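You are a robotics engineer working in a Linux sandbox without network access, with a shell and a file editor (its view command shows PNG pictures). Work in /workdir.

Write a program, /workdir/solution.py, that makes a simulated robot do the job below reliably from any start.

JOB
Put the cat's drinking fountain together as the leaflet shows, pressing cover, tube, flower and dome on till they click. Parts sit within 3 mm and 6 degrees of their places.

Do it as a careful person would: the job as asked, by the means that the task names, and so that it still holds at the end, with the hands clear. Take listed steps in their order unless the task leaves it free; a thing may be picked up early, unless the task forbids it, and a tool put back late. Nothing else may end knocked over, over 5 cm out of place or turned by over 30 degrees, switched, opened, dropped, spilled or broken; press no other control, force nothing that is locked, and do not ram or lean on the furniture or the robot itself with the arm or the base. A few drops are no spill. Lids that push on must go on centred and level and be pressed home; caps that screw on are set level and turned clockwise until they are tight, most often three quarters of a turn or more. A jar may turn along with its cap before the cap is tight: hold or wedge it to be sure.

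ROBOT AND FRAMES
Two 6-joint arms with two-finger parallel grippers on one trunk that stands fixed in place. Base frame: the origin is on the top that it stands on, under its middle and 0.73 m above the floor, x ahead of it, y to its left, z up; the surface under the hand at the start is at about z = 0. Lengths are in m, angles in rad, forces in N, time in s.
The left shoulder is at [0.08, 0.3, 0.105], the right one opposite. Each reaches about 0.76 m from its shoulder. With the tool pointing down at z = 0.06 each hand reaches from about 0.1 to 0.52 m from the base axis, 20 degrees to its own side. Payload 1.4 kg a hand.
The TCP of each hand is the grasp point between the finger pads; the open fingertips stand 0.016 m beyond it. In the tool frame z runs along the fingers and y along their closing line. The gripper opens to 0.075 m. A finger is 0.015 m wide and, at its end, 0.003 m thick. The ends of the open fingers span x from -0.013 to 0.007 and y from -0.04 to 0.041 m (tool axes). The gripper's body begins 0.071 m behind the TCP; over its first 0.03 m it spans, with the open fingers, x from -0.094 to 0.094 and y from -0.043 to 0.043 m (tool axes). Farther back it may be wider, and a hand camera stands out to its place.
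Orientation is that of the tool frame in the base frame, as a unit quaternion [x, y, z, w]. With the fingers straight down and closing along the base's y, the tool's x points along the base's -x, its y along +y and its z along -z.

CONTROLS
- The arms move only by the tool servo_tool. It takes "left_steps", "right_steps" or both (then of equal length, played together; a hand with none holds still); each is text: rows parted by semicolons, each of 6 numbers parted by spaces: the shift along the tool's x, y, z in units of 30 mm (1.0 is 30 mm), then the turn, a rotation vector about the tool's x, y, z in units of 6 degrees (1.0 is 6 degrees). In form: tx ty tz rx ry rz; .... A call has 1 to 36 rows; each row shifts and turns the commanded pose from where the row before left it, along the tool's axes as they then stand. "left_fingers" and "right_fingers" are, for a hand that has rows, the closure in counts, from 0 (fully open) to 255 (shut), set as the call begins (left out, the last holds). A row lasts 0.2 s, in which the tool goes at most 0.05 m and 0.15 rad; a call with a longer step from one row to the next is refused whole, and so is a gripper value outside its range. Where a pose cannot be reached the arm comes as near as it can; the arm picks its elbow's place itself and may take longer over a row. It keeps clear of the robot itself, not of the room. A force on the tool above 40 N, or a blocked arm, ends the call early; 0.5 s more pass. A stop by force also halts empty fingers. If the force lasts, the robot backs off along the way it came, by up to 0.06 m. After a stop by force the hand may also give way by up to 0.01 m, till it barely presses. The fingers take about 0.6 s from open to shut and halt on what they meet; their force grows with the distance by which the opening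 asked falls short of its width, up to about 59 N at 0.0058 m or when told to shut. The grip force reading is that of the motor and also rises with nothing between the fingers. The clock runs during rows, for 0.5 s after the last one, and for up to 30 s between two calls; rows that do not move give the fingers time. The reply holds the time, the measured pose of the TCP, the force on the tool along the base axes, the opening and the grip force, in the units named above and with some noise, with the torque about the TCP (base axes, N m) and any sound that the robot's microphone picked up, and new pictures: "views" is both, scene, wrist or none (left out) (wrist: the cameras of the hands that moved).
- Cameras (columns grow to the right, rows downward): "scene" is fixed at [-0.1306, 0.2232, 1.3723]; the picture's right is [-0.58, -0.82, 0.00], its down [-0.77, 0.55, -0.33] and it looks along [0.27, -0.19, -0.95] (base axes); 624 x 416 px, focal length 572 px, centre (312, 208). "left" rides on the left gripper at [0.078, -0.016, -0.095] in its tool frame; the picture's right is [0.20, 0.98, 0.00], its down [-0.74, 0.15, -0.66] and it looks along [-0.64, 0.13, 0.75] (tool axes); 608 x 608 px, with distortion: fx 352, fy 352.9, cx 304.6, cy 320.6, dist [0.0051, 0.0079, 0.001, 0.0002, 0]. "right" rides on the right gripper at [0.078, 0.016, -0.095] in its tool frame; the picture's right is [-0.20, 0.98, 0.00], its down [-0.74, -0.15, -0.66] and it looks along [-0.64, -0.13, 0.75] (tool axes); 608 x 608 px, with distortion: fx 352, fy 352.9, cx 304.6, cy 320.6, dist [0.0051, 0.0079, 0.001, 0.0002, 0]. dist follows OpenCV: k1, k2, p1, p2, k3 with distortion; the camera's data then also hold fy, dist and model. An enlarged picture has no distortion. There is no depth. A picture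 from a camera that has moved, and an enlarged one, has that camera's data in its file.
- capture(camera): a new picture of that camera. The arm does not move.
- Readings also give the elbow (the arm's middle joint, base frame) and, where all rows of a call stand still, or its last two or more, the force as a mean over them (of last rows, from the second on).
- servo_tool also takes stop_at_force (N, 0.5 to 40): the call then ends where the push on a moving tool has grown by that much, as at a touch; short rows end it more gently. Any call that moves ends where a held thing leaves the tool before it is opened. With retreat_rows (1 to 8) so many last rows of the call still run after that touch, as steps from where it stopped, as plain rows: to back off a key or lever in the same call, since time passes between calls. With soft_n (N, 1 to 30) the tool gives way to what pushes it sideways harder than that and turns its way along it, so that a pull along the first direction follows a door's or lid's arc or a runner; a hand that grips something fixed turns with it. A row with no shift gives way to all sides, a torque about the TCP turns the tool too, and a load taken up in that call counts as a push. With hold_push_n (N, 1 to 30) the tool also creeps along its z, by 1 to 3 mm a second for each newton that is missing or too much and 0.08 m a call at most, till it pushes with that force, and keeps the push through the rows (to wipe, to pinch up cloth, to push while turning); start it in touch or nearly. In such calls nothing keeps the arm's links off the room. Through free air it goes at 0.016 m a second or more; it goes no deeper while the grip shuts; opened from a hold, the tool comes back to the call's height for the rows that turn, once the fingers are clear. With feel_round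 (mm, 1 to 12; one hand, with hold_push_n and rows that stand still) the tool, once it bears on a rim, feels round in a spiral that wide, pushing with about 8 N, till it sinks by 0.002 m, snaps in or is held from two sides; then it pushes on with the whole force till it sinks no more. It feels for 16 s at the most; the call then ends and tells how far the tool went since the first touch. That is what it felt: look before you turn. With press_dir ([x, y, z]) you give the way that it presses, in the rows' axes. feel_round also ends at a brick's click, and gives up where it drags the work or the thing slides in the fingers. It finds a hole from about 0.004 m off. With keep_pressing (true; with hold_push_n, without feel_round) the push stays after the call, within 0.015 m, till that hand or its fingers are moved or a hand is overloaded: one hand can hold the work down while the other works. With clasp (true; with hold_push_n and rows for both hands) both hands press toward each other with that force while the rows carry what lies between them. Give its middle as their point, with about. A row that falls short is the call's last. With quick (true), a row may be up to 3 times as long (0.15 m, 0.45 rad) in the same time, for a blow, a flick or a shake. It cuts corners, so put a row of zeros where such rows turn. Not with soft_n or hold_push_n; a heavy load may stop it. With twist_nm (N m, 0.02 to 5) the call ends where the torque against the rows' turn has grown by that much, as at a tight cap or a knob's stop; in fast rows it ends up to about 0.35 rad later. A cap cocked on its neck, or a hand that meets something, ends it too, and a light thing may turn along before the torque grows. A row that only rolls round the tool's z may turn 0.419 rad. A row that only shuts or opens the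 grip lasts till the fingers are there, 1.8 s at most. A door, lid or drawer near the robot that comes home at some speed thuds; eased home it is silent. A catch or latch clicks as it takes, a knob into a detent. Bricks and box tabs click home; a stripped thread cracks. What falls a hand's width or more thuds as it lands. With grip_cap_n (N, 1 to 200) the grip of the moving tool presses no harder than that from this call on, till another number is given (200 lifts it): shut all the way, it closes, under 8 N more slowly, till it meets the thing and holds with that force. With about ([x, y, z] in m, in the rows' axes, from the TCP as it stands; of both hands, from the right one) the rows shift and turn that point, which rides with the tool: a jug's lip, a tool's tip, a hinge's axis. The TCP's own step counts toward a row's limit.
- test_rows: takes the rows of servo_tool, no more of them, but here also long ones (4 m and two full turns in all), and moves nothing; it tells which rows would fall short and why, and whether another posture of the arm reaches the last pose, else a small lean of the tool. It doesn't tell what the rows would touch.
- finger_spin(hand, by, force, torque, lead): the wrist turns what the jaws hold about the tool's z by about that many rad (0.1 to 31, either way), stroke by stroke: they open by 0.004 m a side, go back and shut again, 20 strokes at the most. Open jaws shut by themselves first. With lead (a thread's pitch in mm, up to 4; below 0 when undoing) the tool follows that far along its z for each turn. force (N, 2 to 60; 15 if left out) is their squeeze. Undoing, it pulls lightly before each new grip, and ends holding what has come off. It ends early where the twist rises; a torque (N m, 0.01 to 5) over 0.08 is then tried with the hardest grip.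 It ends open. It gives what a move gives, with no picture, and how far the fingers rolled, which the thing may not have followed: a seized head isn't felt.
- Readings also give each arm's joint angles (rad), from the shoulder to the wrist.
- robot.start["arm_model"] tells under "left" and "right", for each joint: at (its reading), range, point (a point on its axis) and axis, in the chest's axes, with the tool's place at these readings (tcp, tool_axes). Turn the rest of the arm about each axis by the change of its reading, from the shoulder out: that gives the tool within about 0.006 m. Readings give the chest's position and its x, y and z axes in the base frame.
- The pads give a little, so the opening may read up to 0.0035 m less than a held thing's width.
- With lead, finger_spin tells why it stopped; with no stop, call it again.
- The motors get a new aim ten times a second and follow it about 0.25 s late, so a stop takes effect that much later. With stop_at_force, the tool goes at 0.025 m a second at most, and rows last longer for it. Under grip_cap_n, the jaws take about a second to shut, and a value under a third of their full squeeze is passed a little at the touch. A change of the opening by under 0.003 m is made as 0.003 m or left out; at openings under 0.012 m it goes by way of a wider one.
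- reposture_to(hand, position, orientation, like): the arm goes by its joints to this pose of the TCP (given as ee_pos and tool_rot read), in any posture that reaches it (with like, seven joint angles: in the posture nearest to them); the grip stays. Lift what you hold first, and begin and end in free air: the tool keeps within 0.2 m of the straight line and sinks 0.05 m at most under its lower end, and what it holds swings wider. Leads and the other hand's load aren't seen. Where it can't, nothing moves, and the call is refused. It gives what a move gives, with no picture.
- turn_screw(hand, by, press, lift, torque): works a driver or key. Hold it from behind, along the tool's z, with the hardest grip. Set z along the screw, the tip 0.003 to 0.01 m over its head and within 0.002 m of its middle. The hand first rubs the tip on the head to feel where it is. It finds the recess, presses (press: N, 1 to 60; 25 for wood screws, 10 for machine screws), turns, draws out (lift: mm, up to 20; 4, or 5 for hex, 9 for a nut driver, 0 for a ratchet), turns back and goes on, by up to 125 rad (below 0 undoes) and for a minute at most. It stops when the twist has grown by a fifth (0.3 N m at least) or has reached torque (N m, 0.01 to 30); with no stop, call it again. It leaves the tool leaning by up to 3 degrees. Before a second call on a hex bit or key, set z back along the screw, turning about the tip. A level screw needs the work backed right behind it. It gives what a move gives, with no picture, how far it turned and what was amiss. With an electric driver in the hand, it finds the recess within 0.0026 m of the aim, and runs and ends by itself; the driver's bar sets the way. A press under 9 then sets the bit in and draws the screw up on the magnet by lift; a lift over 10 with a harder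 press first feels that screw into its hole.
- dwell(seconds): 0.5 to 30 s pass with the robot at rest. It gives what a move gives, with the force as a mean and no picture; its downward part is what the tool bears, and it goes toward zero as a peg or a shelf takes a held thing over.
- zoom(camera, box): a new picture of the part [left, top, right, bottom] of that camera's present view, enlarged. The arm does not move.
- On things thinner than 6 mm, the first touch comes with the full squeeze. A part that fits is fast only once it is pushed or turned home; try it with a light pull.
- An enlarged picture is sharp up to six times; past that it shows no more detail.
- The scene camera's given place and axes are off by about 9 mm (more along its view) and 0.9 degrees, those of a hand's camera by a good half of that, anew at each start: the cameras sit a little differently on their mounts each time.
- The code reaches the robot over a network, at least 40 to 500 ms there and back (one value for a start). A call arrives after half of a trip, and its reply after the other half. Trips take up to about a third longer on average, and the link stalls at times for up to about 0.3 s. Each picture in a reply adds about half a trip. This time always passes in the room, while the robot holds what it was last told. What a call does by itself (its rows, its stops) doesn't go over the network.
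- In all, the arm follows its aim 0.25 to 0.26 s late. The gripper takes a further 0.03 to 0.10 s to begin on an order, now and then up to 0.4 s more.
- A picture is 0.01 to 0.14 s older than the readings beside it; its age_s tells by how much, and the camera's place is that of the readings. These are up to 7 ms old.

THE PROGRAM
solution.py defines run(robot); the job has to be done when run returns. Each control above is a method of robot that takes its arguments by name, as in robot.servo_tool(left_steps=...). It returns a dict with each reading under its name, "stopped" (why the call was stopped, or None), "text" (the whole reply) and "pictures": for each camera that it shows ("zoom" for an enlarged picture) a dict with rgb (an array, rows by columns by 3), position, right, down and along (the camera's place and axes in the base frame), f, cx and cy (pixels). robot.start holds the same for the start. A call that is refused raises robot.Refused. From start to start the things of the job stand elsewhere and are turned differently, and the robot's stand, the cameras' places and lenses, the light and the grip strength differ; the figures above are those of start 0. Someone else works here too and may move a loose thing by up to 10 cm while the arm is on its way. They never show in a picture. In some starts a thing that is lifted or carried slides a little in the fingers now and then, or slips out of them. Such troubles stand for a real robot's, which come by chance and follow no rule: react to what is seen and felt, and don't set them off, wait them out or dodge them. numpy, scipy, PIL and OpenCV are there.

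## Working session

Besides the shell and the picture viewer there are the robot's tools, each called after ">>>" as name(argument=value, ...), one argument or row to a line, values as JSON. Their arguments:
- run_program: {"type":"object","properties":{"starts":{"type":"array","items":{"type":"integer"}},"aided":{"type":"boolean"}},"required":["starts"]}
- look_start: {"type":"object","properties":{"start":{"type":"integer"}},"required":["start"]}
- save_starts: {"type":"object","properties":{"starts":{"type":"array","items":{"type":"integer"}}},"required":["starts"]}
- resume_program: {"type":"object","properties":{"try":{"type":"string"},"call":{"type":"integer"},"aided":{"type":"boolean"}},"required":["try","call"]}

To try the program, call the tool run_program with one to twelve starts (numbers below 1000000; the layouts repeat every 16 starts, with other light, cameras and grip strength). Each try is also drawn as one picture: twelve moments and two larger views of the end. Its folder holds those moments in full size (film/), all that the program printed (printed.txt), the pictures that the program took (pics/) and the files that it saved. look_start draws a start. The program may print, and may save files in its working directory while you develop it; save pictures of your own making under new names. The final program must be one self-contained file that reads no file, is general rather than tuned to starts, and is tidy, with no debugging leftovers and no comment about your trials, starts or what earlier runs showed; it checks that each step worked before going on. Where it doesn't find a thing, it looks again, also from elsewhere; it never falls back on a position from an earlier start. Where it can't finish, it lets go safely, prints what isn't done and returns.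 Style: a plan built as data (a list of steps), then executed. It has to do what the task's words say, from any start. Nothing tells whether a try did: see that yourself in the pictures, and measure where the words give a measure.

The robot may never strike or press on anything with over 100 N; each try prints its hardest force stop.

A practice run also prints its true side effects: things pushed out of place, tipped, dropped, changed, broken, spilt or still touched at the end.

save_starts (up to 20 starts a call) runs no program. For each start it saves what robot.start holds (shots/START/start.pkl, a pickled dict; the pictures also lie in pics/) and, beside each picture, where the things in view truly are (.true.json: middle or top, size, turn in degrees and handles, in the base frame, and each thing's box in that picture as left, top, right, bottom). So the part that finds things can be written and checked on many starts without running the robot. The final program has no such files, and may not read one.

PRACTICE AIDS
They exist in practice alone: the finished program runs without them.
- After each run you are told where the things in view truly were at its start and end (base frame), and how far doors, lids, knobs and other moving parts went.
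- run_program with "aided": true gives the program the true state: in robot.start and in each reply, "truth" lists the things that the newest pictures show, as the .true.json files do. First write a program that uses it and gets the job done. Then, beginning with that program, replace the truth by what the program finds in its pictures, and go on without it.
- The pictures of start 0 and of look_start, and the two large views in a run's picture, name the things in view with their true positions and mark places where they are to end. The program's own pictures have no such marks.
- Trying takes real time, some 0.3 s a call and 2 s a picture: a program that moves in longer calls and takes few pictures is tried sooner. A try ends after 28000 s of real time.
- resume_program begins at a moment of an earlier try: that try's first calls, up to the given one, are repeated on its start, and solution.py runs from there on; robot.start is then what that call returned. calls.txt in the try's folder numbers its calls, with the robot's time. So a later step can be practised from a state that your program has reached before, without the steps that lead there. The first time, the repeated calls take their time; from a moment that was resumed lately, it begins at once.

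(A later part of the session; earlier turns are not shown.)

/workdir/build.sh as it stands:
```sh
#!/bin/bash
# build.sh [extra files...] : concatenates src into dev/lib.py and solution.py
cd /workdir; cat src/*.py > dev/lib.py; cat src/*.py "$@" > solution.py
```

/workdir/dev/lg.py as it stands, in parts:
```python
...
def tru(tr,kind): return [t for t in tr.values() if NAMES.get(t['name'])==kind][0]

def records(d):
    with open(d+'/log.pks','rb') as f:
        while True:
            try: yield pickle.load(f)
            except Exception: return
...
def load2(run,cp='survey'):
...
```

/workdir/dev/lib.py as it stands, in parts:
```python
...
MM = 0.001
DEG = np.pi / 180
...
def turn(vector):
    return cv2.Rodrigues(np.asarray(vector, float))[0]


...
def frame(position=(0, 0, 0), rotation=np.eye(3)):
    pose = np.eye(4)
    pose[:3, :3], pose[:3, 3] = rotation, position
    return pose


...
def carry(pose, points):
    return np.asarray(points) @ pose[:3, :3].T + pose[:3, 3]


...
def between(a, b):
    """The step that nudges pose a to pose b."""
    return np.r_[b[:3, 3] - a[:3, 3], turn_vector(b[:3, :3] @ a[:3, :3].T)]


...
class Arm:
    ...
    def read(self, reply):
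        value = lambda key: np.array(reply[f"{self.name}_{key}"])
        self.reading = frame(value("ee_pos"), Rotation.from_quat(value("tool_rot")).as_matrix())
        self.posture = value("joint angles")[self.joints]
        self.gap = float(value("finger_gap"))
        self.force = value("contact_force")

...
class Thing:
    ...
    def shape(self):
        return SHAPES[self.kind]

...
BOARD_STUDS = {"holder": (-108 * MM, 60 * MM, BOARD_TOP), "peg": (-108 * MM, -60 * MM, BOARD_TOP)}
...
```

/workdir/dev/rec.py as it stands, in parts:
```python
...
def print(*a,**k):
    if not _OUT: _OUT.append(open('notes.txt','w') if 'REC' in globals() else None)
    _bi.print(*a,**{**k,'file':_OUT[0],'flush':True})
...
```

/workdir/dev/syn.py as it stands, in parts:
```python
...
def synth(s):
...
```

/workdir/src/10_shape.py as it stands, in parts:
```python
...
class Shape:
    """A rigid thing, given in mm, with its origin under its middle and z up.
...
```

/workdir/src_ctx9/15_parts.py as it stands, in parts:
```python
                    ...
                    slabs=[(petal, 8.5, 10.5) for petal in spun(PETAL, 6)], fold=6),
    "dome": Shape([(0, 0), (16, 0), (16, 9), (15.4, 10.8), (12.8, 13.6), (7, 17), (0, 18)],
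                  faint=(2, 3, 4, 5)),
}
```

```bash
cd /workdir; python - <<'E'
p='src/15_parts.py'; s=open(p).read()
s=s.replace('''Shape([(0, 0), (16, 0), (16, 9), (15.4, 10.8), (12.8, 13.6), (7, 17), (0, 18)],
                  faint=(2, 3, 4, 5)),''','''Shape([(0, 0), (16, 0), (16, 8.2), (14.5, 12), (12.2, 14.5), (7.8, 16.5), (4.4, 17.6),
                   (0, 18)], faint=(3, 4, 5, 6)),''')
open(p,'w').write(s)
E
./build.sh dev/rec.py dev/x4.py; cd dev; cat syn.py; cat > t60.py <<'E'
from lg import *
exec(open('syn.py').read().split('\n',1)[1])
for s in range(16):
    w=synth(s); peg=carry(w.room.board.pose,BOARD_STUDS['peg'])
    d={k:np.linalg.norm((carry(t.pose,t.shape.skin)-peg)[:,:2],axis=1).min() for k,t in w.room.things.items()}
    print(s,peg/MM,{k:round(v/MM) for k,v in d.items() if v<.05})
E
python t60.py; ls t*.py | tr '\n' ' '; grep -l "understand" *.py
```

```text
from lg import *
import json
def synth(s):
    rb=Dummy(); rb.start=pickle.load(open(f'/workdir/shots/{s}/start.pkl','rb')); w=Builder(rb); room=w.room
    ts={}
    for f in glob.glob(f'/workdir/shots/{s}/pics/*.true.json'):
        for t in json.load(open(f))['things']: ts[t['name'],t['centre'][1]>0 if t['name']=='carbon filter' else 0]=t
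    b=ts['drying board',0]; room.board.pose=frame([*b['centre'][:2],0],turn(Z*(b['yaw']+90)*DEG))
    for (n,side),t in ts.items():
        k=NAMES.get(n)
        if not k: continue
        th=room[('first filter' if side else 'second filter') if k=='filter' else k]; c=np.array(t['centre']); R=turn(Z*t['yaw']*DEG)
        if t['tilt']>=45: R=R@turn(Y*t['tilt']*DEG)
        elif t['tilt']>1:
            P=frame(c-Z*th.shape.height/2,R); o=room.resting(th.shape,P)[-1]; d=unit(o[:3,2]*[1,1,0]) if angle(o[:3,2],Z)>.01 else -X
            R=turn(np.cross(Z,d)*t['tilt']*DEG)@R
        th.pose=frame(c-R[:,2]*th.shape.height/2,R)
    for k,th in room.things.items():
        if th.pose is None: print('missing',k); th.pose=frame([.25,.33 if k[0]=='f' and k[1]=='i' else -.33,.009])
    return w
0 [222. -75.   9.] {'pump': 43, 'cover': 49}
1 [222. -75.   9.] {'impeller': 30}
2 [222. -75.   9.] {'foam ring': 46, 'cover': 43}
missing flower
3 [222. -75.   9.] {}
4 [222. -75.   9.] {'foam ring': 35, 'cover': 46}
5 [222. -75.   9.] {'foam ring': 48, 'dome': 41, 'cover': 34}
6 [222. -75.   9.] {'foam ring': 46}
missing cover
7 [222. -75.   9.] {'tube': 17}
missing foam ring
8 [222. -75.   9.] {'flower': 22}
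9 [222. -75.   9.] {'foam ring': 37, 'cover': 43}
missing flower
10 [222. -75.   9.] {'cover': 19}
11 [222. -25.   9.] {'foam ring': 13}
12 [222. -75.   9.] {'foam ring': 38, 'cover': 42}
13 [222. -75.   9.] {'pump': 25}
14 [222. -75.   9.] {'tube': 10}
15 [222. -25.   9.] {'pump': 43}
t1.py t10.py t11.py t11b.py t12.py t13.py t14.py t15.py t16.py t17.py t18.py t19.py t2.py t20.py t21.py t22.py t23.py t24.py t25.py t26.py t27.py t28.py t29.py t3.py t30.py t31.py t32.py t33.py t34.py t35.py t36.py t37.py t38.py t4.py t40.py t5.py t50.py t51.py t52.py t53.py t54.py t55.py t56.py t57.py t58.py t59.py t6.py t60.py t7.py t8.py t9.py lib.py
t18.py
t19.py
```

```bash
cd /workdir; head -16 all.txt | cut -c1-150; cd dev; python - <<'E'
from lg import *
w,V,R=load2('038_start96'); last=None
for n in V:
    try: t=tru(V[n][1],'dome')
    except: continue
    if (t['centre'],t['tilt'])!=last: print(n,t['centre'],t['tilt']); last=(t['centre'],t['tilt'])
E
cat t19.py; head -14 ../runs/038_start96/notes.txt
```

```text
--- 0 {'position': [-0.1306, 0.2232, 1.3723], 'right': [-0.5792, -0.8152, 0.0], 'down': [-0.7705, 0.5474, -0.3266], 'along': [0.2662, -0.1892, -0.9452
   cordless pump [0.155, -0.083, 0.021] [0.042, 0.042, 0.029] 130.0 22 [-0.004, 0.045]
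   impeller [0.284, -0.184, 0.021] [0.018, 0.018, 0.024] -172.0 0 [0.009, 0.034]
   foam ring [0.152, -0.219, 0.016] [0.058, 0.058, 0.019] 16.0 13 [-0.001, 0.033]
   filter dish [0.441, 0.268, 0.022] [0.167, 0.167, 0.025] 129.0 0 [0.009, 0.034]
   carbon filter [0.225, 0.333, 0.019] [0.067, 0.141, 0.02] 41.0 0 [0.009, 0.029]
   carbon filter [0.234, -0.354, 0.019] [0.067, 0.141, 0.02] -23.0 0 [0.009, 0.029]
   drinking plate [0.4, -0.225, 0.021] [0.18, 0.18, 0.024] -90.0 0 [0.009, 0.033]
   impeller cover [0.191, -0.017, 0.021] [0.033, 0.033, 0.024] -180.0 0 [0.009, 0.033]
   riser tube [0.23, -0.238, 0.017] [0.016, 0.016, 0.058] 67.0 90 [0.009, 0.025]
   flower spout [0.181, 0.186, 0.022] [0.074, 0.068, 0.026] 64.0 0 [0.009, 0.035]
   flower dome [0.226, -0.157, 0.018] [0.032, 0.032, 0.018] 7.0 0 [0.009, 0.027]
   fountain leaflet [0.615, -0.164, 0.133] [0.42, 0.193, 0.265] -91.0 0 [0.0, 0.265]
   fountain basin [0.375, -0.015, 0.047] [0.18, 0.18, 0.076] -90.0 0 [0.009, 0.085]
   drying board [0.33, -0.015, 0.012] [0.74, 0.33, 0.023] -90.0 0 [0.0, 0.023]
   linen napkin
1 [0.226, -0.157, 0.018] 0
234 [0.225, -0.16, 0.018] 0
242 [0.219, -0.1, 0.018] 0
from t18 import *
for s in sorted(SURV):
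    arms,views,tr=survey(SURV[s]); room,top=understand(list(arms.values()),views)
    for a in arms.values(): a.robot=None
    for v in views: v.__dict__.pop('gaps',None)
    pickle.dump((arms,views,tr,room),open(f'/tmp/u{s}.pkl','wb'))
#76 t95 STEP survey real 628 cpu 67 rss 368
   basin err[-0.4 -2.6 -0. ] tilt 0.0/0
   plate err[ 0.2 -2.3  0.9] tilt 0.2/0
   dish err[0.7 0.  0.2] tilt 0.1/0
   filter err[ 0.4  2.  -1.8] tilt 0.4/0
   filter err[-2.2 -2.9 -1.1] tilt 1.1/0
   foam ring err[-0.3 -0.   0. ] tilt 12.9/13
   pump err[ 0.7  0.1 -0.8] tilt 21.7/22
   dome err[267.3 192.4   4.8] tilt 134.0/0
   flower err[-0.8 -1.2  0.8] tilt 0.2/0
   tube err[-2.5  1.3  3.5] tilt 90.4/90
   cover err[-0.3 -1.4  0.4] tilt 1.0/0
   impeller err[-1.5 -2.9  4. ] tilt 0.4/0
CHECKPOINT survey call 76
```

```bash
cd /workdir; grep -n -B32 -A6 "STEP flower" runs/038_start102/notes.txt | cut -c1-200; cat dev/t52.py
```

```text
117-#274 t497 gap 0.023
118-#276 t499 grip flower sup 0.71 n250 err[-0.   0.9  0.6] tilt 0.5/0 pic 47 [ 0.5 -0.7 -1.8  0.4 -0.2 -0.3]
119-#281 t510 grip flower sup 0.68 n246 err[-4.4 -1.5  1.7] tilt 1.0/1 pic 48 [ 1.1  0.5 -0.5 -0.  -0.   0. ]
120-#286 t517 compare r pic 49 0.59/174 0.78/150 [-1.3  0.2 -1.3] [ 2.1  2.  -2.7  1.   0.3  0.4]
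121-#287 t517 compare l pic 50 0.66/250 0.70/69 [ 1.8  0.5 -3.2] [ 1.7  0.6 -3.4  0.1 -0.2 -0. ]
122-#287 t517 measure [ 1.2  1.2 -2.2  0.5  0.   0.2] to home [ 2.3  1.2 12.2  0.5 -0.2  0.4]
123-#292 t529 compare r pic 51 0.59/168 0.75/157 [-1.3  0.4 -1.4] [ 1.6  1.1 -2.6  0.8  0.2  0.2]
124-#293 t529 compare l pic 52 0.62/251 0.78/84 [ 1.4 -0.  -3.5] [ 1.3 -0.2 -3.2 -0.1 -0.3 -0. ]
125-#293 t529 measure [-0.3 -0.8  0.1 -0.1 -0.1 -0.1] to home [-0.5 -0.8 14.9 -0.6 -0.8  0.1]
126-#293 t529 miss [ 0.3  0.9 -0.8 -0.   0.2 -0. ]
127-#295 t533 compare r pic 53 0.57/169 0.71/158 [-1.1  0.3 -1.2] [ 1.6  1.2 -2.7  0.8  0.2  0.1]
128-#296 t533 compare l pic 54 0.65/251 0.78/73 [ 1.4  0.  -3.5] [ 1.3 -0.1 -3.5 -0.  -0.3 -0.1]
129-#296 t533 measure [-0.1  0.1 -0.2 -0.  -0.  -0.1] to home [-0.2  0.5 14.  -0.7 -0.6 -0. ]
130-#296 t533 miss [ 0.1 -0.4 -0.   0.1  0.1 -0. ]
131-#297 t536 entered [ 0.   0.3  3.   0.3  0.4 -0.1] [-3.2, 3.0, -2.4]
132-#298 t536 compare r pic 55 0.58/204 0.72/103 [-1.2  0.4 -1.3] [ 1.9  0.9 -2.3  0.7 -0.   0.1]
133-#299 t536 compare l pic 56 0.67/243 0.60/61 [ 1.6 -0.3 -3.4] [ 1.8 -0.5 -3.1 -0.1 -0.3 -0. ]
134-#299 t536 measure [ 0.4 -0.3  0.2 -0.  -0.1 -0. ] to home [ 0.4 -0.   3.2  0.3  0.4 -0.1]
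135-pic 57
136-   before push [('riser tube', [0.375, -0.015, 0.086], 50.0, 180), ('flower spout', [0.375, -0.015, 0.124], -160.0, 1), ('flower dome', [0.171, -0.234, 0.018], -120.0, 0)]
137-#305 t546 push 8 False [-0.4  0.8 -1.3  0.2  0.3 -0.1] [-0.5, 0.5, 4.1]
138-#306 t547 push 13 False [-0.3 -0.  -2.6  0.3  0.5 -0.1] [-1.5, 2.2, 9.0]
139-#307 t549 push 18 False [-0.2  0.6 -3.5  0.3  0.6 -0.1] [-0.5, 0.3, 14.3]
140-#308 t550 push 23 False [-1.4  1.1 -4.9  0.6  0.9 -0.2] [1.0, -0.6, 20.2]
141-#309 t552 push 28 False [-2.8  2.2 -7.1  1.   1.2 -0.2] [-3.4, 3.1, 22.7]
142-#310 t554 push 33 False [ -3.4   2.6 -11.9   1.3   1.7  -0.2] [-2.9, 1.8, 26.3]
143-#311 t555 push 38 False [ -4.    2.2 -13.    1.5   1.8  -0.2] [-3.3, 4.1, 29.5]
144-NOCLICK flower the flower does not click
145-#314 t564 cut []
146-flower: the left arm's move ended early (None)
147-#321 t578 inspect basin sup 0.55 n323 err[ 0.7  2.2 -0.4] tilt 0.4/0 pic 58
148-#321 t578 fountain [ 3.9  1.9 -0. ]
149:#321 t578 STEP flower True real 2377 cpu 87 rss 376
150-   truth [([0.405, -0.051, 0.062], 169)]
151-CHECKPOINT flower call 321
152-#328 t594 doubtful dome sup 0.36 n107 err[-6.   2.7 -4.8] tilt 158.7/0 pic
153-#328 t594 inspect dome sup 0.88 n53 err[-0.9  1.1  1.6] tilt 0.3/0 pic 59
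154-#332 t607 cut ["right hand out of reach, approached as far as the arm can: row 2 (row 2: the arm would meet the robot's body; short by 0.011 m and 0.052 rad)"]
155-#333 t607 take dome sup 0.89 n68 err[ 0.4 -1.2  1.2] tilt 1.0/0 pic 60 [ 1.2 -2.1 -0.5  1.2  0.3  0. ]
from lg import *
import sys
d=glob.glob('/workdir/runs/'+sys.argv[1])[0]; lo,hi=int(sys.argv[2]),int(sys.argv[3])
for n,name,kw,r in records(d):
    if lo<=n<=hi:
        k={a:(str(len(b.split(';')))+' rows' if 'steps' in a else b) for a,b in kw.items()}
        txt=[l for l in r.get('text','').split('\n') if l.strip() and not l.startswith(('left_','right_','chest','time'))]
        print(n,name,k,'t',r.get('time'),[(r.get(h+'_finger_gap'),r.get(h+'_grip_force'),list(r.get(h+'_contact_force',[]))) for h in('left','right')] if 'time' in r and 'left_ee_pos' in r else '',str(txt)[:260])
```

```bash
cd /workdir/dev; python - <<'E'
from lg import *
for st,lo,hi in ((102,303,316),(104,0,0),(103,0,0)):
    if not lo: continue
    w,V,R=load2(f'038_start{st}')
    for n in range(lo,hi):
        name,kw,r=R[n]
        if 'left_ee_pos' in r:
            rows=np.array([x.split() for x in kw.get('left_steps','0 0 0 0 0 0').split(';')],float)
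            print(n,name,len(rows),(rows.sum(0)*[30,30,30,6,6,6]).round(1),kw.get('left_fingers'),np.array(r['left_ee_pos'])*1000,r['left_finger_gap'],r['left_contact_force'],np.array(r['left_joint angles']),r.get('stopped'),r.get('heard'))
E
grep -h -A3 "NOCLICK" ../runs/038_start*/notes.txt | cut -c1-200
```

```text
303 servo_tool 1 [0. 0. 0. 0. 0. 0.] None [370.5 -19.9 141.8] 0.0227 [1.2, -2.1, 0.4] [ 0.8  0.6  0.   1.1  1.2  1.6 -0.1] None None
304 servo_tool 7 [0. 0. 0. 0. 0. 0.] 255 [370.5 -19.9 141.9] 0.0227 [1.5, -1.2, -1.1] [ 0.8  0.6  0.   1.1  1.2  1.6 -0.1] None None
305 servo_tool 6 [19.2 -0.1 23.9  0.4  6.  -0.1] None [369.8 -19.3 140. ] 0.0227 [-0.5, 0.5, 4.1] [ 0.8  0.6  0.   1.1  1.2  1.6 -0.1] None None
306 servo_tool 4 [10.8 -0.6 13.3  0.2  3.4 -0. ] None [370.  -20.2 138.7] 0.0227 [-1.5, 2.2, 9.0] [ 0.8  0.6  0.   1.   1.2  1.6 -0.1] None None
307 servo_tool 4 [ 9.9 -0.8 13.3  0.3  3.2 -0. ] None [370.1 -19.6 137.8] 0.0227 [-0.5, 0.3, 14.3] [ 0.8  0.6  0.   1.   1.2  1.6 -0.1] None None
308 servo_tool 4 [10.2 -0.2 13.1  0.1  3.4  0. ] None [369.  -19.3 136.3] 0.0227 [1.0, -0.6, 20.2] [ 0.8  0.6  0.   1.1  1.2  1.6 -0.1] None None
309 servo_tool 4 [ 9.3 -0.9 13.   0.3  3.2 -0.1] None [367.9 -18.4 134.1] 0.0227 [-3.4, 3.1, 22.7] [ 0.8  0.6  0.   1.1  1.2  1.6 -0.1] None None
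310 servo_tool 4 [ 9.2 -0.5 12.8  0.2  3.3 -0. ] None [367.5 -18.2 129.2] 0.0227 [-2.9, 1.8, 26.3] [ 0.8  0.6  0.   1.1  1.2  1.6 -0.1] None None
311 servo_tool 4 [ 6.3 -0.3 12.9  0.2  2.7 -0. ] None [367.  -18.8 128.1] 0.0227 [-3.3, 4.1, 29.5] [ 0.8  0.6  0.   1.1  1.2  1.6 -0.1] None None
312 servo_tool 19 [-64.5   3.6 -90.6  -1.4 -22.2   0.2] None [378.3 -28.4 232. ] 0.0227 [2.1, -2.5, 2.0] [ 0.8  0.3  0.   1.1  1.   1.6 -0.1] None None
313 servo_tool 4 [0. 0. 0. 0. 0. 0.] 146 [378.4 -28.9 233. ] 0.0317 [3.7, -2.9, 3.5] [ 0.8  0.3  0.   1.1  1.   1.6 -0.1] None None
314 servo_tool 5 [ -67.9    3.9 -102.3   -1.6  -21.     0.3] None [358.4  -6.1 352.1] 0.0317 [-1.9, 1.3, -3.9] [ 0.8  0.   0.   1.2  0.9  1.6 -0.1] None None
NOCLICK flower the flower does not click
#314 t564 cut []
flower: the left arm's move ended early (None)
#321 t578 inspect basin sup 0.55 n323 err[ 0.7  2.2 -0.4] tilt 0.4/0 pic 58
--
NOCLICK flower the flower does not click
#401 t705 STEP flower True real 2861 cpu 95 rss 367
   truth [([0.375, 0.035, 0.12], 0)]
CHECKPOINT flower call 401
--
NOCLICK flower the flower does not click
#411 t723 STEP flower True real 2851 cpu 106 rss 376
   truth [([0.375, -0.015, 0.12], 0)]
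CHECKPOINT flower call 411
```

```bash
cd /workdir/dev; python - <<'E'
from lg import *
np.set_printoptions(precision=3)
for st in (102,103,107):
    w,V,R=load2(f'038_start{st}')
    L=[l for l in open(f'/workdir/runs/038_start{st}/notes.txt') if ' push 38' in l][0]; n1=int(L.split()[0][1:]); tot=np.zeros(6)
    for n in range(n1-6,n1+3):
        name,kw,r=R[n]; h='left' if 'left_steps' in kw else 'right'
        rows=np.array([x.split() for x in kw.get(h+'_steps').split(';')],float); tot+=rows.sum(0)*[30,30,30,6,6,6]
        txt=[l for l in r.get('text','').split('\n') if l.strip() and not l.startswith(('left_','right_','chest','time'))]
        print(st,n,h,r['time'],tot.round(1),np.array(r[h+'_ee_pos'])*1000,np.array(r[h+'_joint angles']),r[h+'_contact_force'],r[h+'_ft_torque'],str(txt)[:300])
E
```

```text
102 305 left 545.8 [19.2 -0.1 23.9  0.4  6.  -0.1] [369.8 -19.3 140. ] [ 0.803  0.553  0.     1.052  1.194  1.562 -0.068] [-0.5, 0.5, 4.1] [0.03, 0.04, 0.03] ["left joints allow a turn about the tool's z of: [1.92, -2.094]"]
102 306 left 547.3 [30.1 -0.7 37.2  0.6  9.4 -0.1] [370.  -20.2 138.7] [ 0.805  0.56   0.     1.047  1.197  1.56  -0.068] [-1.5, 2.2, 9.0] [-0.06, 0.01, -0.03] ["left joints allow a turn about the tool's z of: [1.92, -2.094]"]
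102 307 left 548.9 [39.9 -1.5 50.5  0.8 12.7 -0.2] [370.1 -19.6 137.8] [ 0.803  0.56   0.     1.047  1.197  1.559 -0.068] [-0.5, 0.3, 14.3] [0.01, 0.02, 0.01] ["left joints allow a turn about the tool's z of: [1.92, -2.094]"]
102 308 left 550.4 [50.1 -1.7 63.5  0.9 16.1 -0.2] [369.  -19.3 136.3] [ 0.805  0.562  0.     1.051  1.197  1.559 -0.068] [1.0, -0.6, 20.2] [0.0, 0.07, 0.04] ["left joints allow a turn about the tool's z of: [1.92, -2.094]"]
102 309 left 551.9 [59.4 -2.6 76.5  1.3 19.3 -0.2] [367.9 -18.4 134.1] [ 0.805  0.562  0.     1.059  1.199  1.559 -0.068] [-3.4, 3.1, 22.7] [-0.05, -0.03, -0.02] ["left joints allow a turn about the tool's z of: [1.92, -2.094]"]
102 310 left 553.5 [68.6 -3.1 89.4  1.5 22.6 -0.3] [367.5 -18.2 129.2] [ 0.805  0.572  0.     1.063  1.197  1.557 -0.068] [-2.9, 1.8, 26.3] [-0.07, 0.0, -0.01] ["left joints allow a turn about the tool's z of: [1.92, -2.094]"]
102 311 left 555.0 [ 74.9  -3.4 102.3   1.6  25.3  -0.3] [367.  -18.8 128.1] [ 0.806  0.574  0.     1.063  1.197  1.557 -0.068] [-3.3, 4.1, 29.5] [-0.07, 0.01, 0.01] ["left joints allow a turn about the tool's z of: [1.92, -2.094]"]
102 312 left 560.1 [10.4  0.2 11.7  0.3  3.1 -0.1] [378.3 -28.4 232. ] [ 0.805  0.34   0.     1.091  1.04   1.562 -0.068] [2.1, -2.5, 2.0] [0.06, 0.03, 0.01] ["left joints allow a turn about the tool's z of: [1.92, -2.094]"]
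102 313 left 561.8 [10.4  0.2 11.7  0.3  3.1 -0.1] [378.4 -28.9 233. ] [ 0.805  0.335  0.     1.096  1.031  1.562 -0.068] [3.7, -2.9, 3.5] [0.05, 0.03, -0.04] ["left joints allow a turn about the tool's z of: [1.92, -2.094]"]Traceback (most recent call last):
  File "<stdin>", line 5, in <module>
IndexError: list index out of range
```

```bash
cd /workdir/dev; grep -c "push 3[38]" ../runs/038*/notes.txt | tr '\n' ' '; python - <<'E'
from lg import *
np.set_printoptions(precision=1)
for st in (96,97,98,99,101,102,103,104,107,108):
    L=[l for l in open(f'/workdir/runs/038_start{st}/notes.txt') if ' push ' in l and l[0]=='#']
    if not L: continue
    R={n:(name,kw,r) for n,name,kw,r in records(f'/workdir/runs/038_start{st}') if name=='servo_tool'}
    ns=[(int(l.split()[0][1:]),int(l.split()[3]),l.split()[4]) for l in L]
    groups=[]
    for x in ns:
        if x[1]==8: groups.append([])
        groups[-1].append(x)
    for g in groups:
        n0,n1=g[0][0],g[-1][0]; kw=R[n0][1]; h='left' if 'left_steps' in kw else 'right'
        P=lambda n: frame(R[n][2][h+'_ee_pos'],Rotation.from_quat(R[n][2][h+'_tool_rot']).as_matrix())
        c=P(n0-1)
        for n in range(n0,n1+1):
            for row in R[n][1][h+'_steps'].split(';'):
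                v=np.array(row.split(),float); c=c@frame(v[:3]*.03,turn(v[3:]*6*DEG))
        d=between(P(n1),c)
        print(st,h,g[-1],'off %.0f mm %.2f rad'%(np.linalg.norm(d[:3])*1000,np.linalg.norm(d[3:])),'F',R[n1][2][h+'_contact_force'][2],'-> rise %.1f'%((P(n1+1)-P(n1))[2,3]*1000),R[n1+1][2][h+'_contact_force'][2],R[n1][2].get('stopped'))
E
```

```text
../runs/038_start101/notes.txt:1 ../runs/038_start102/notes.txt:2 ../runs/038_start103/notes.txt:1 ../runs/038_start104/notes.txt:0 ../runs/038_start107/notes.txt:3 ../runs/038_start108/notes.txt:1 ../runs/038_start96/notes.txt:0 ../runs/038_start97/notes.txt:2 ../runs/038_start98/notes.txt:2 ../runs/038_start99/notes.txt:0 96 left (187, 18, 'True') off 46 mm 0.12 rad F 16.6 -> rise 2.7 4.6 None
96 right (369, 23, 'True') off 67 mm 0.22 rad F 19.6 -> rise 4.2 4.1 None
96 left (435, 28, 'True') off 92 mm 0.33 rad F 22.4 -> rise 6.6 1.0 None
97 left (212, 28, 'True') off 69 mm 0.15 rad F 26.0 -> rise 5.7 2.6 None
97 left (323, 18, 'True') off 56 mm 0.18 rad F 12.8 -> rise 2.6 2.4 None
97 left (408, 38, 'False') off 112 mm 0.40 rad F 32.0 -> rise 12.3 3.8 None
97 right (460, 23, 'True') off 66 mm 0.24 rad F 17.6 -> rise 3.7 0.2 None
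98 left (181, 33, 'True') off 85 mm 0.24 rad F 28.4 -> rise 10.7 3.0 None
98 right (377, 33, 'True') off 91 mm 0.31 rad F 27.4 -> rise 9.9 6.5 None
98 right (442, 18, 'True') off 58 mm 0.21 rad F 16.5 -> rise 2.2 -0.7 None
98 right (499, 28, 'True') off 85 mm 0.33 rad F 23.3 -> rise 6.8 0.1 None
99 left (187, 18, 'True') off 45 mm 0.13 rad F 16.0 -> rise 2.5 2.2 None
99 right (441, 18, 'True') off 51 mm 0.19 rad F 18.9 -> rise 1.6 2.3 None
101 right (171, 33, 'True') off 81 mm 0.24 rad F 26.7 -> rise 10.2 5.1 None
102 right (173, 23, 'True') off 57 mm 0.17 rad F 20.4 -> rise 2.3 4.4 None
102 right (256, 18, 'True') off 53 mm 0.18 rad F 17.3 -> rise 1.9 6.1 None
102 left (311, 38, 'False') off 113 mm 0.40 rad F 29.5 -> rise 103.9 2.0 None
103 left (238, 18, 'True') off 45 mm 0.14 rad F 17.1 -> rise 2.5 4.0 None
103 left (327, 18, 'True') off 56 mm 0.19 rad F 15.2 -> rise 2.4 1.0 None
103 right (413, 33, 'True') off 118 mm 0.49 rad F 31.1 -> rise 9.0 4.6 None
104 right (186, 18, 'True') off 42 mm 0.12 rad F 14.8 -> rise 1.9 0.0 None
104 right (292, 23, 'True') off 67 mm 0.22 rad F 18.7 -> rise 3.0 -0.8 None
104 right (346, 28, 'True') off 79 mm 0.30 rad F 24.3 -> rise 6.0 3.2 None
107 left (173, 28, 'True') off 68 mm 0.21 rad F 23.8 -> rise 4.7 3.5 None
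107 right (329, 18, 'True') off 59 mm 0.19 rad F 15.4 -> rise 2.3 3.6 None
107 left (398, 38, 'False') off 91 mm 0.33 rad F 31.9 -> rise 9.8 4.4 None
107 right (486, 33, 'True') off 105 mm 0.40 rad F 25.7 -> rise 10.7 3.8 None
108 left (234, 18, 'True') off 46 mm 0.13 rad F 15.6 -> rise 2.3 4.8 None
108 left (311, 28, 'True') off 84 mm 0.27 rad F 22.9 -> rise 5.4 5.2 None
108 left (375, 28, 'True') off 81 mm 0.29 rad F 22.3 -> rise 6.6 1.5 None
108 left (465, 33, 'True') off 97 mm 0.34 rad F 29.2 -> rise 10.8 0.3 None
```

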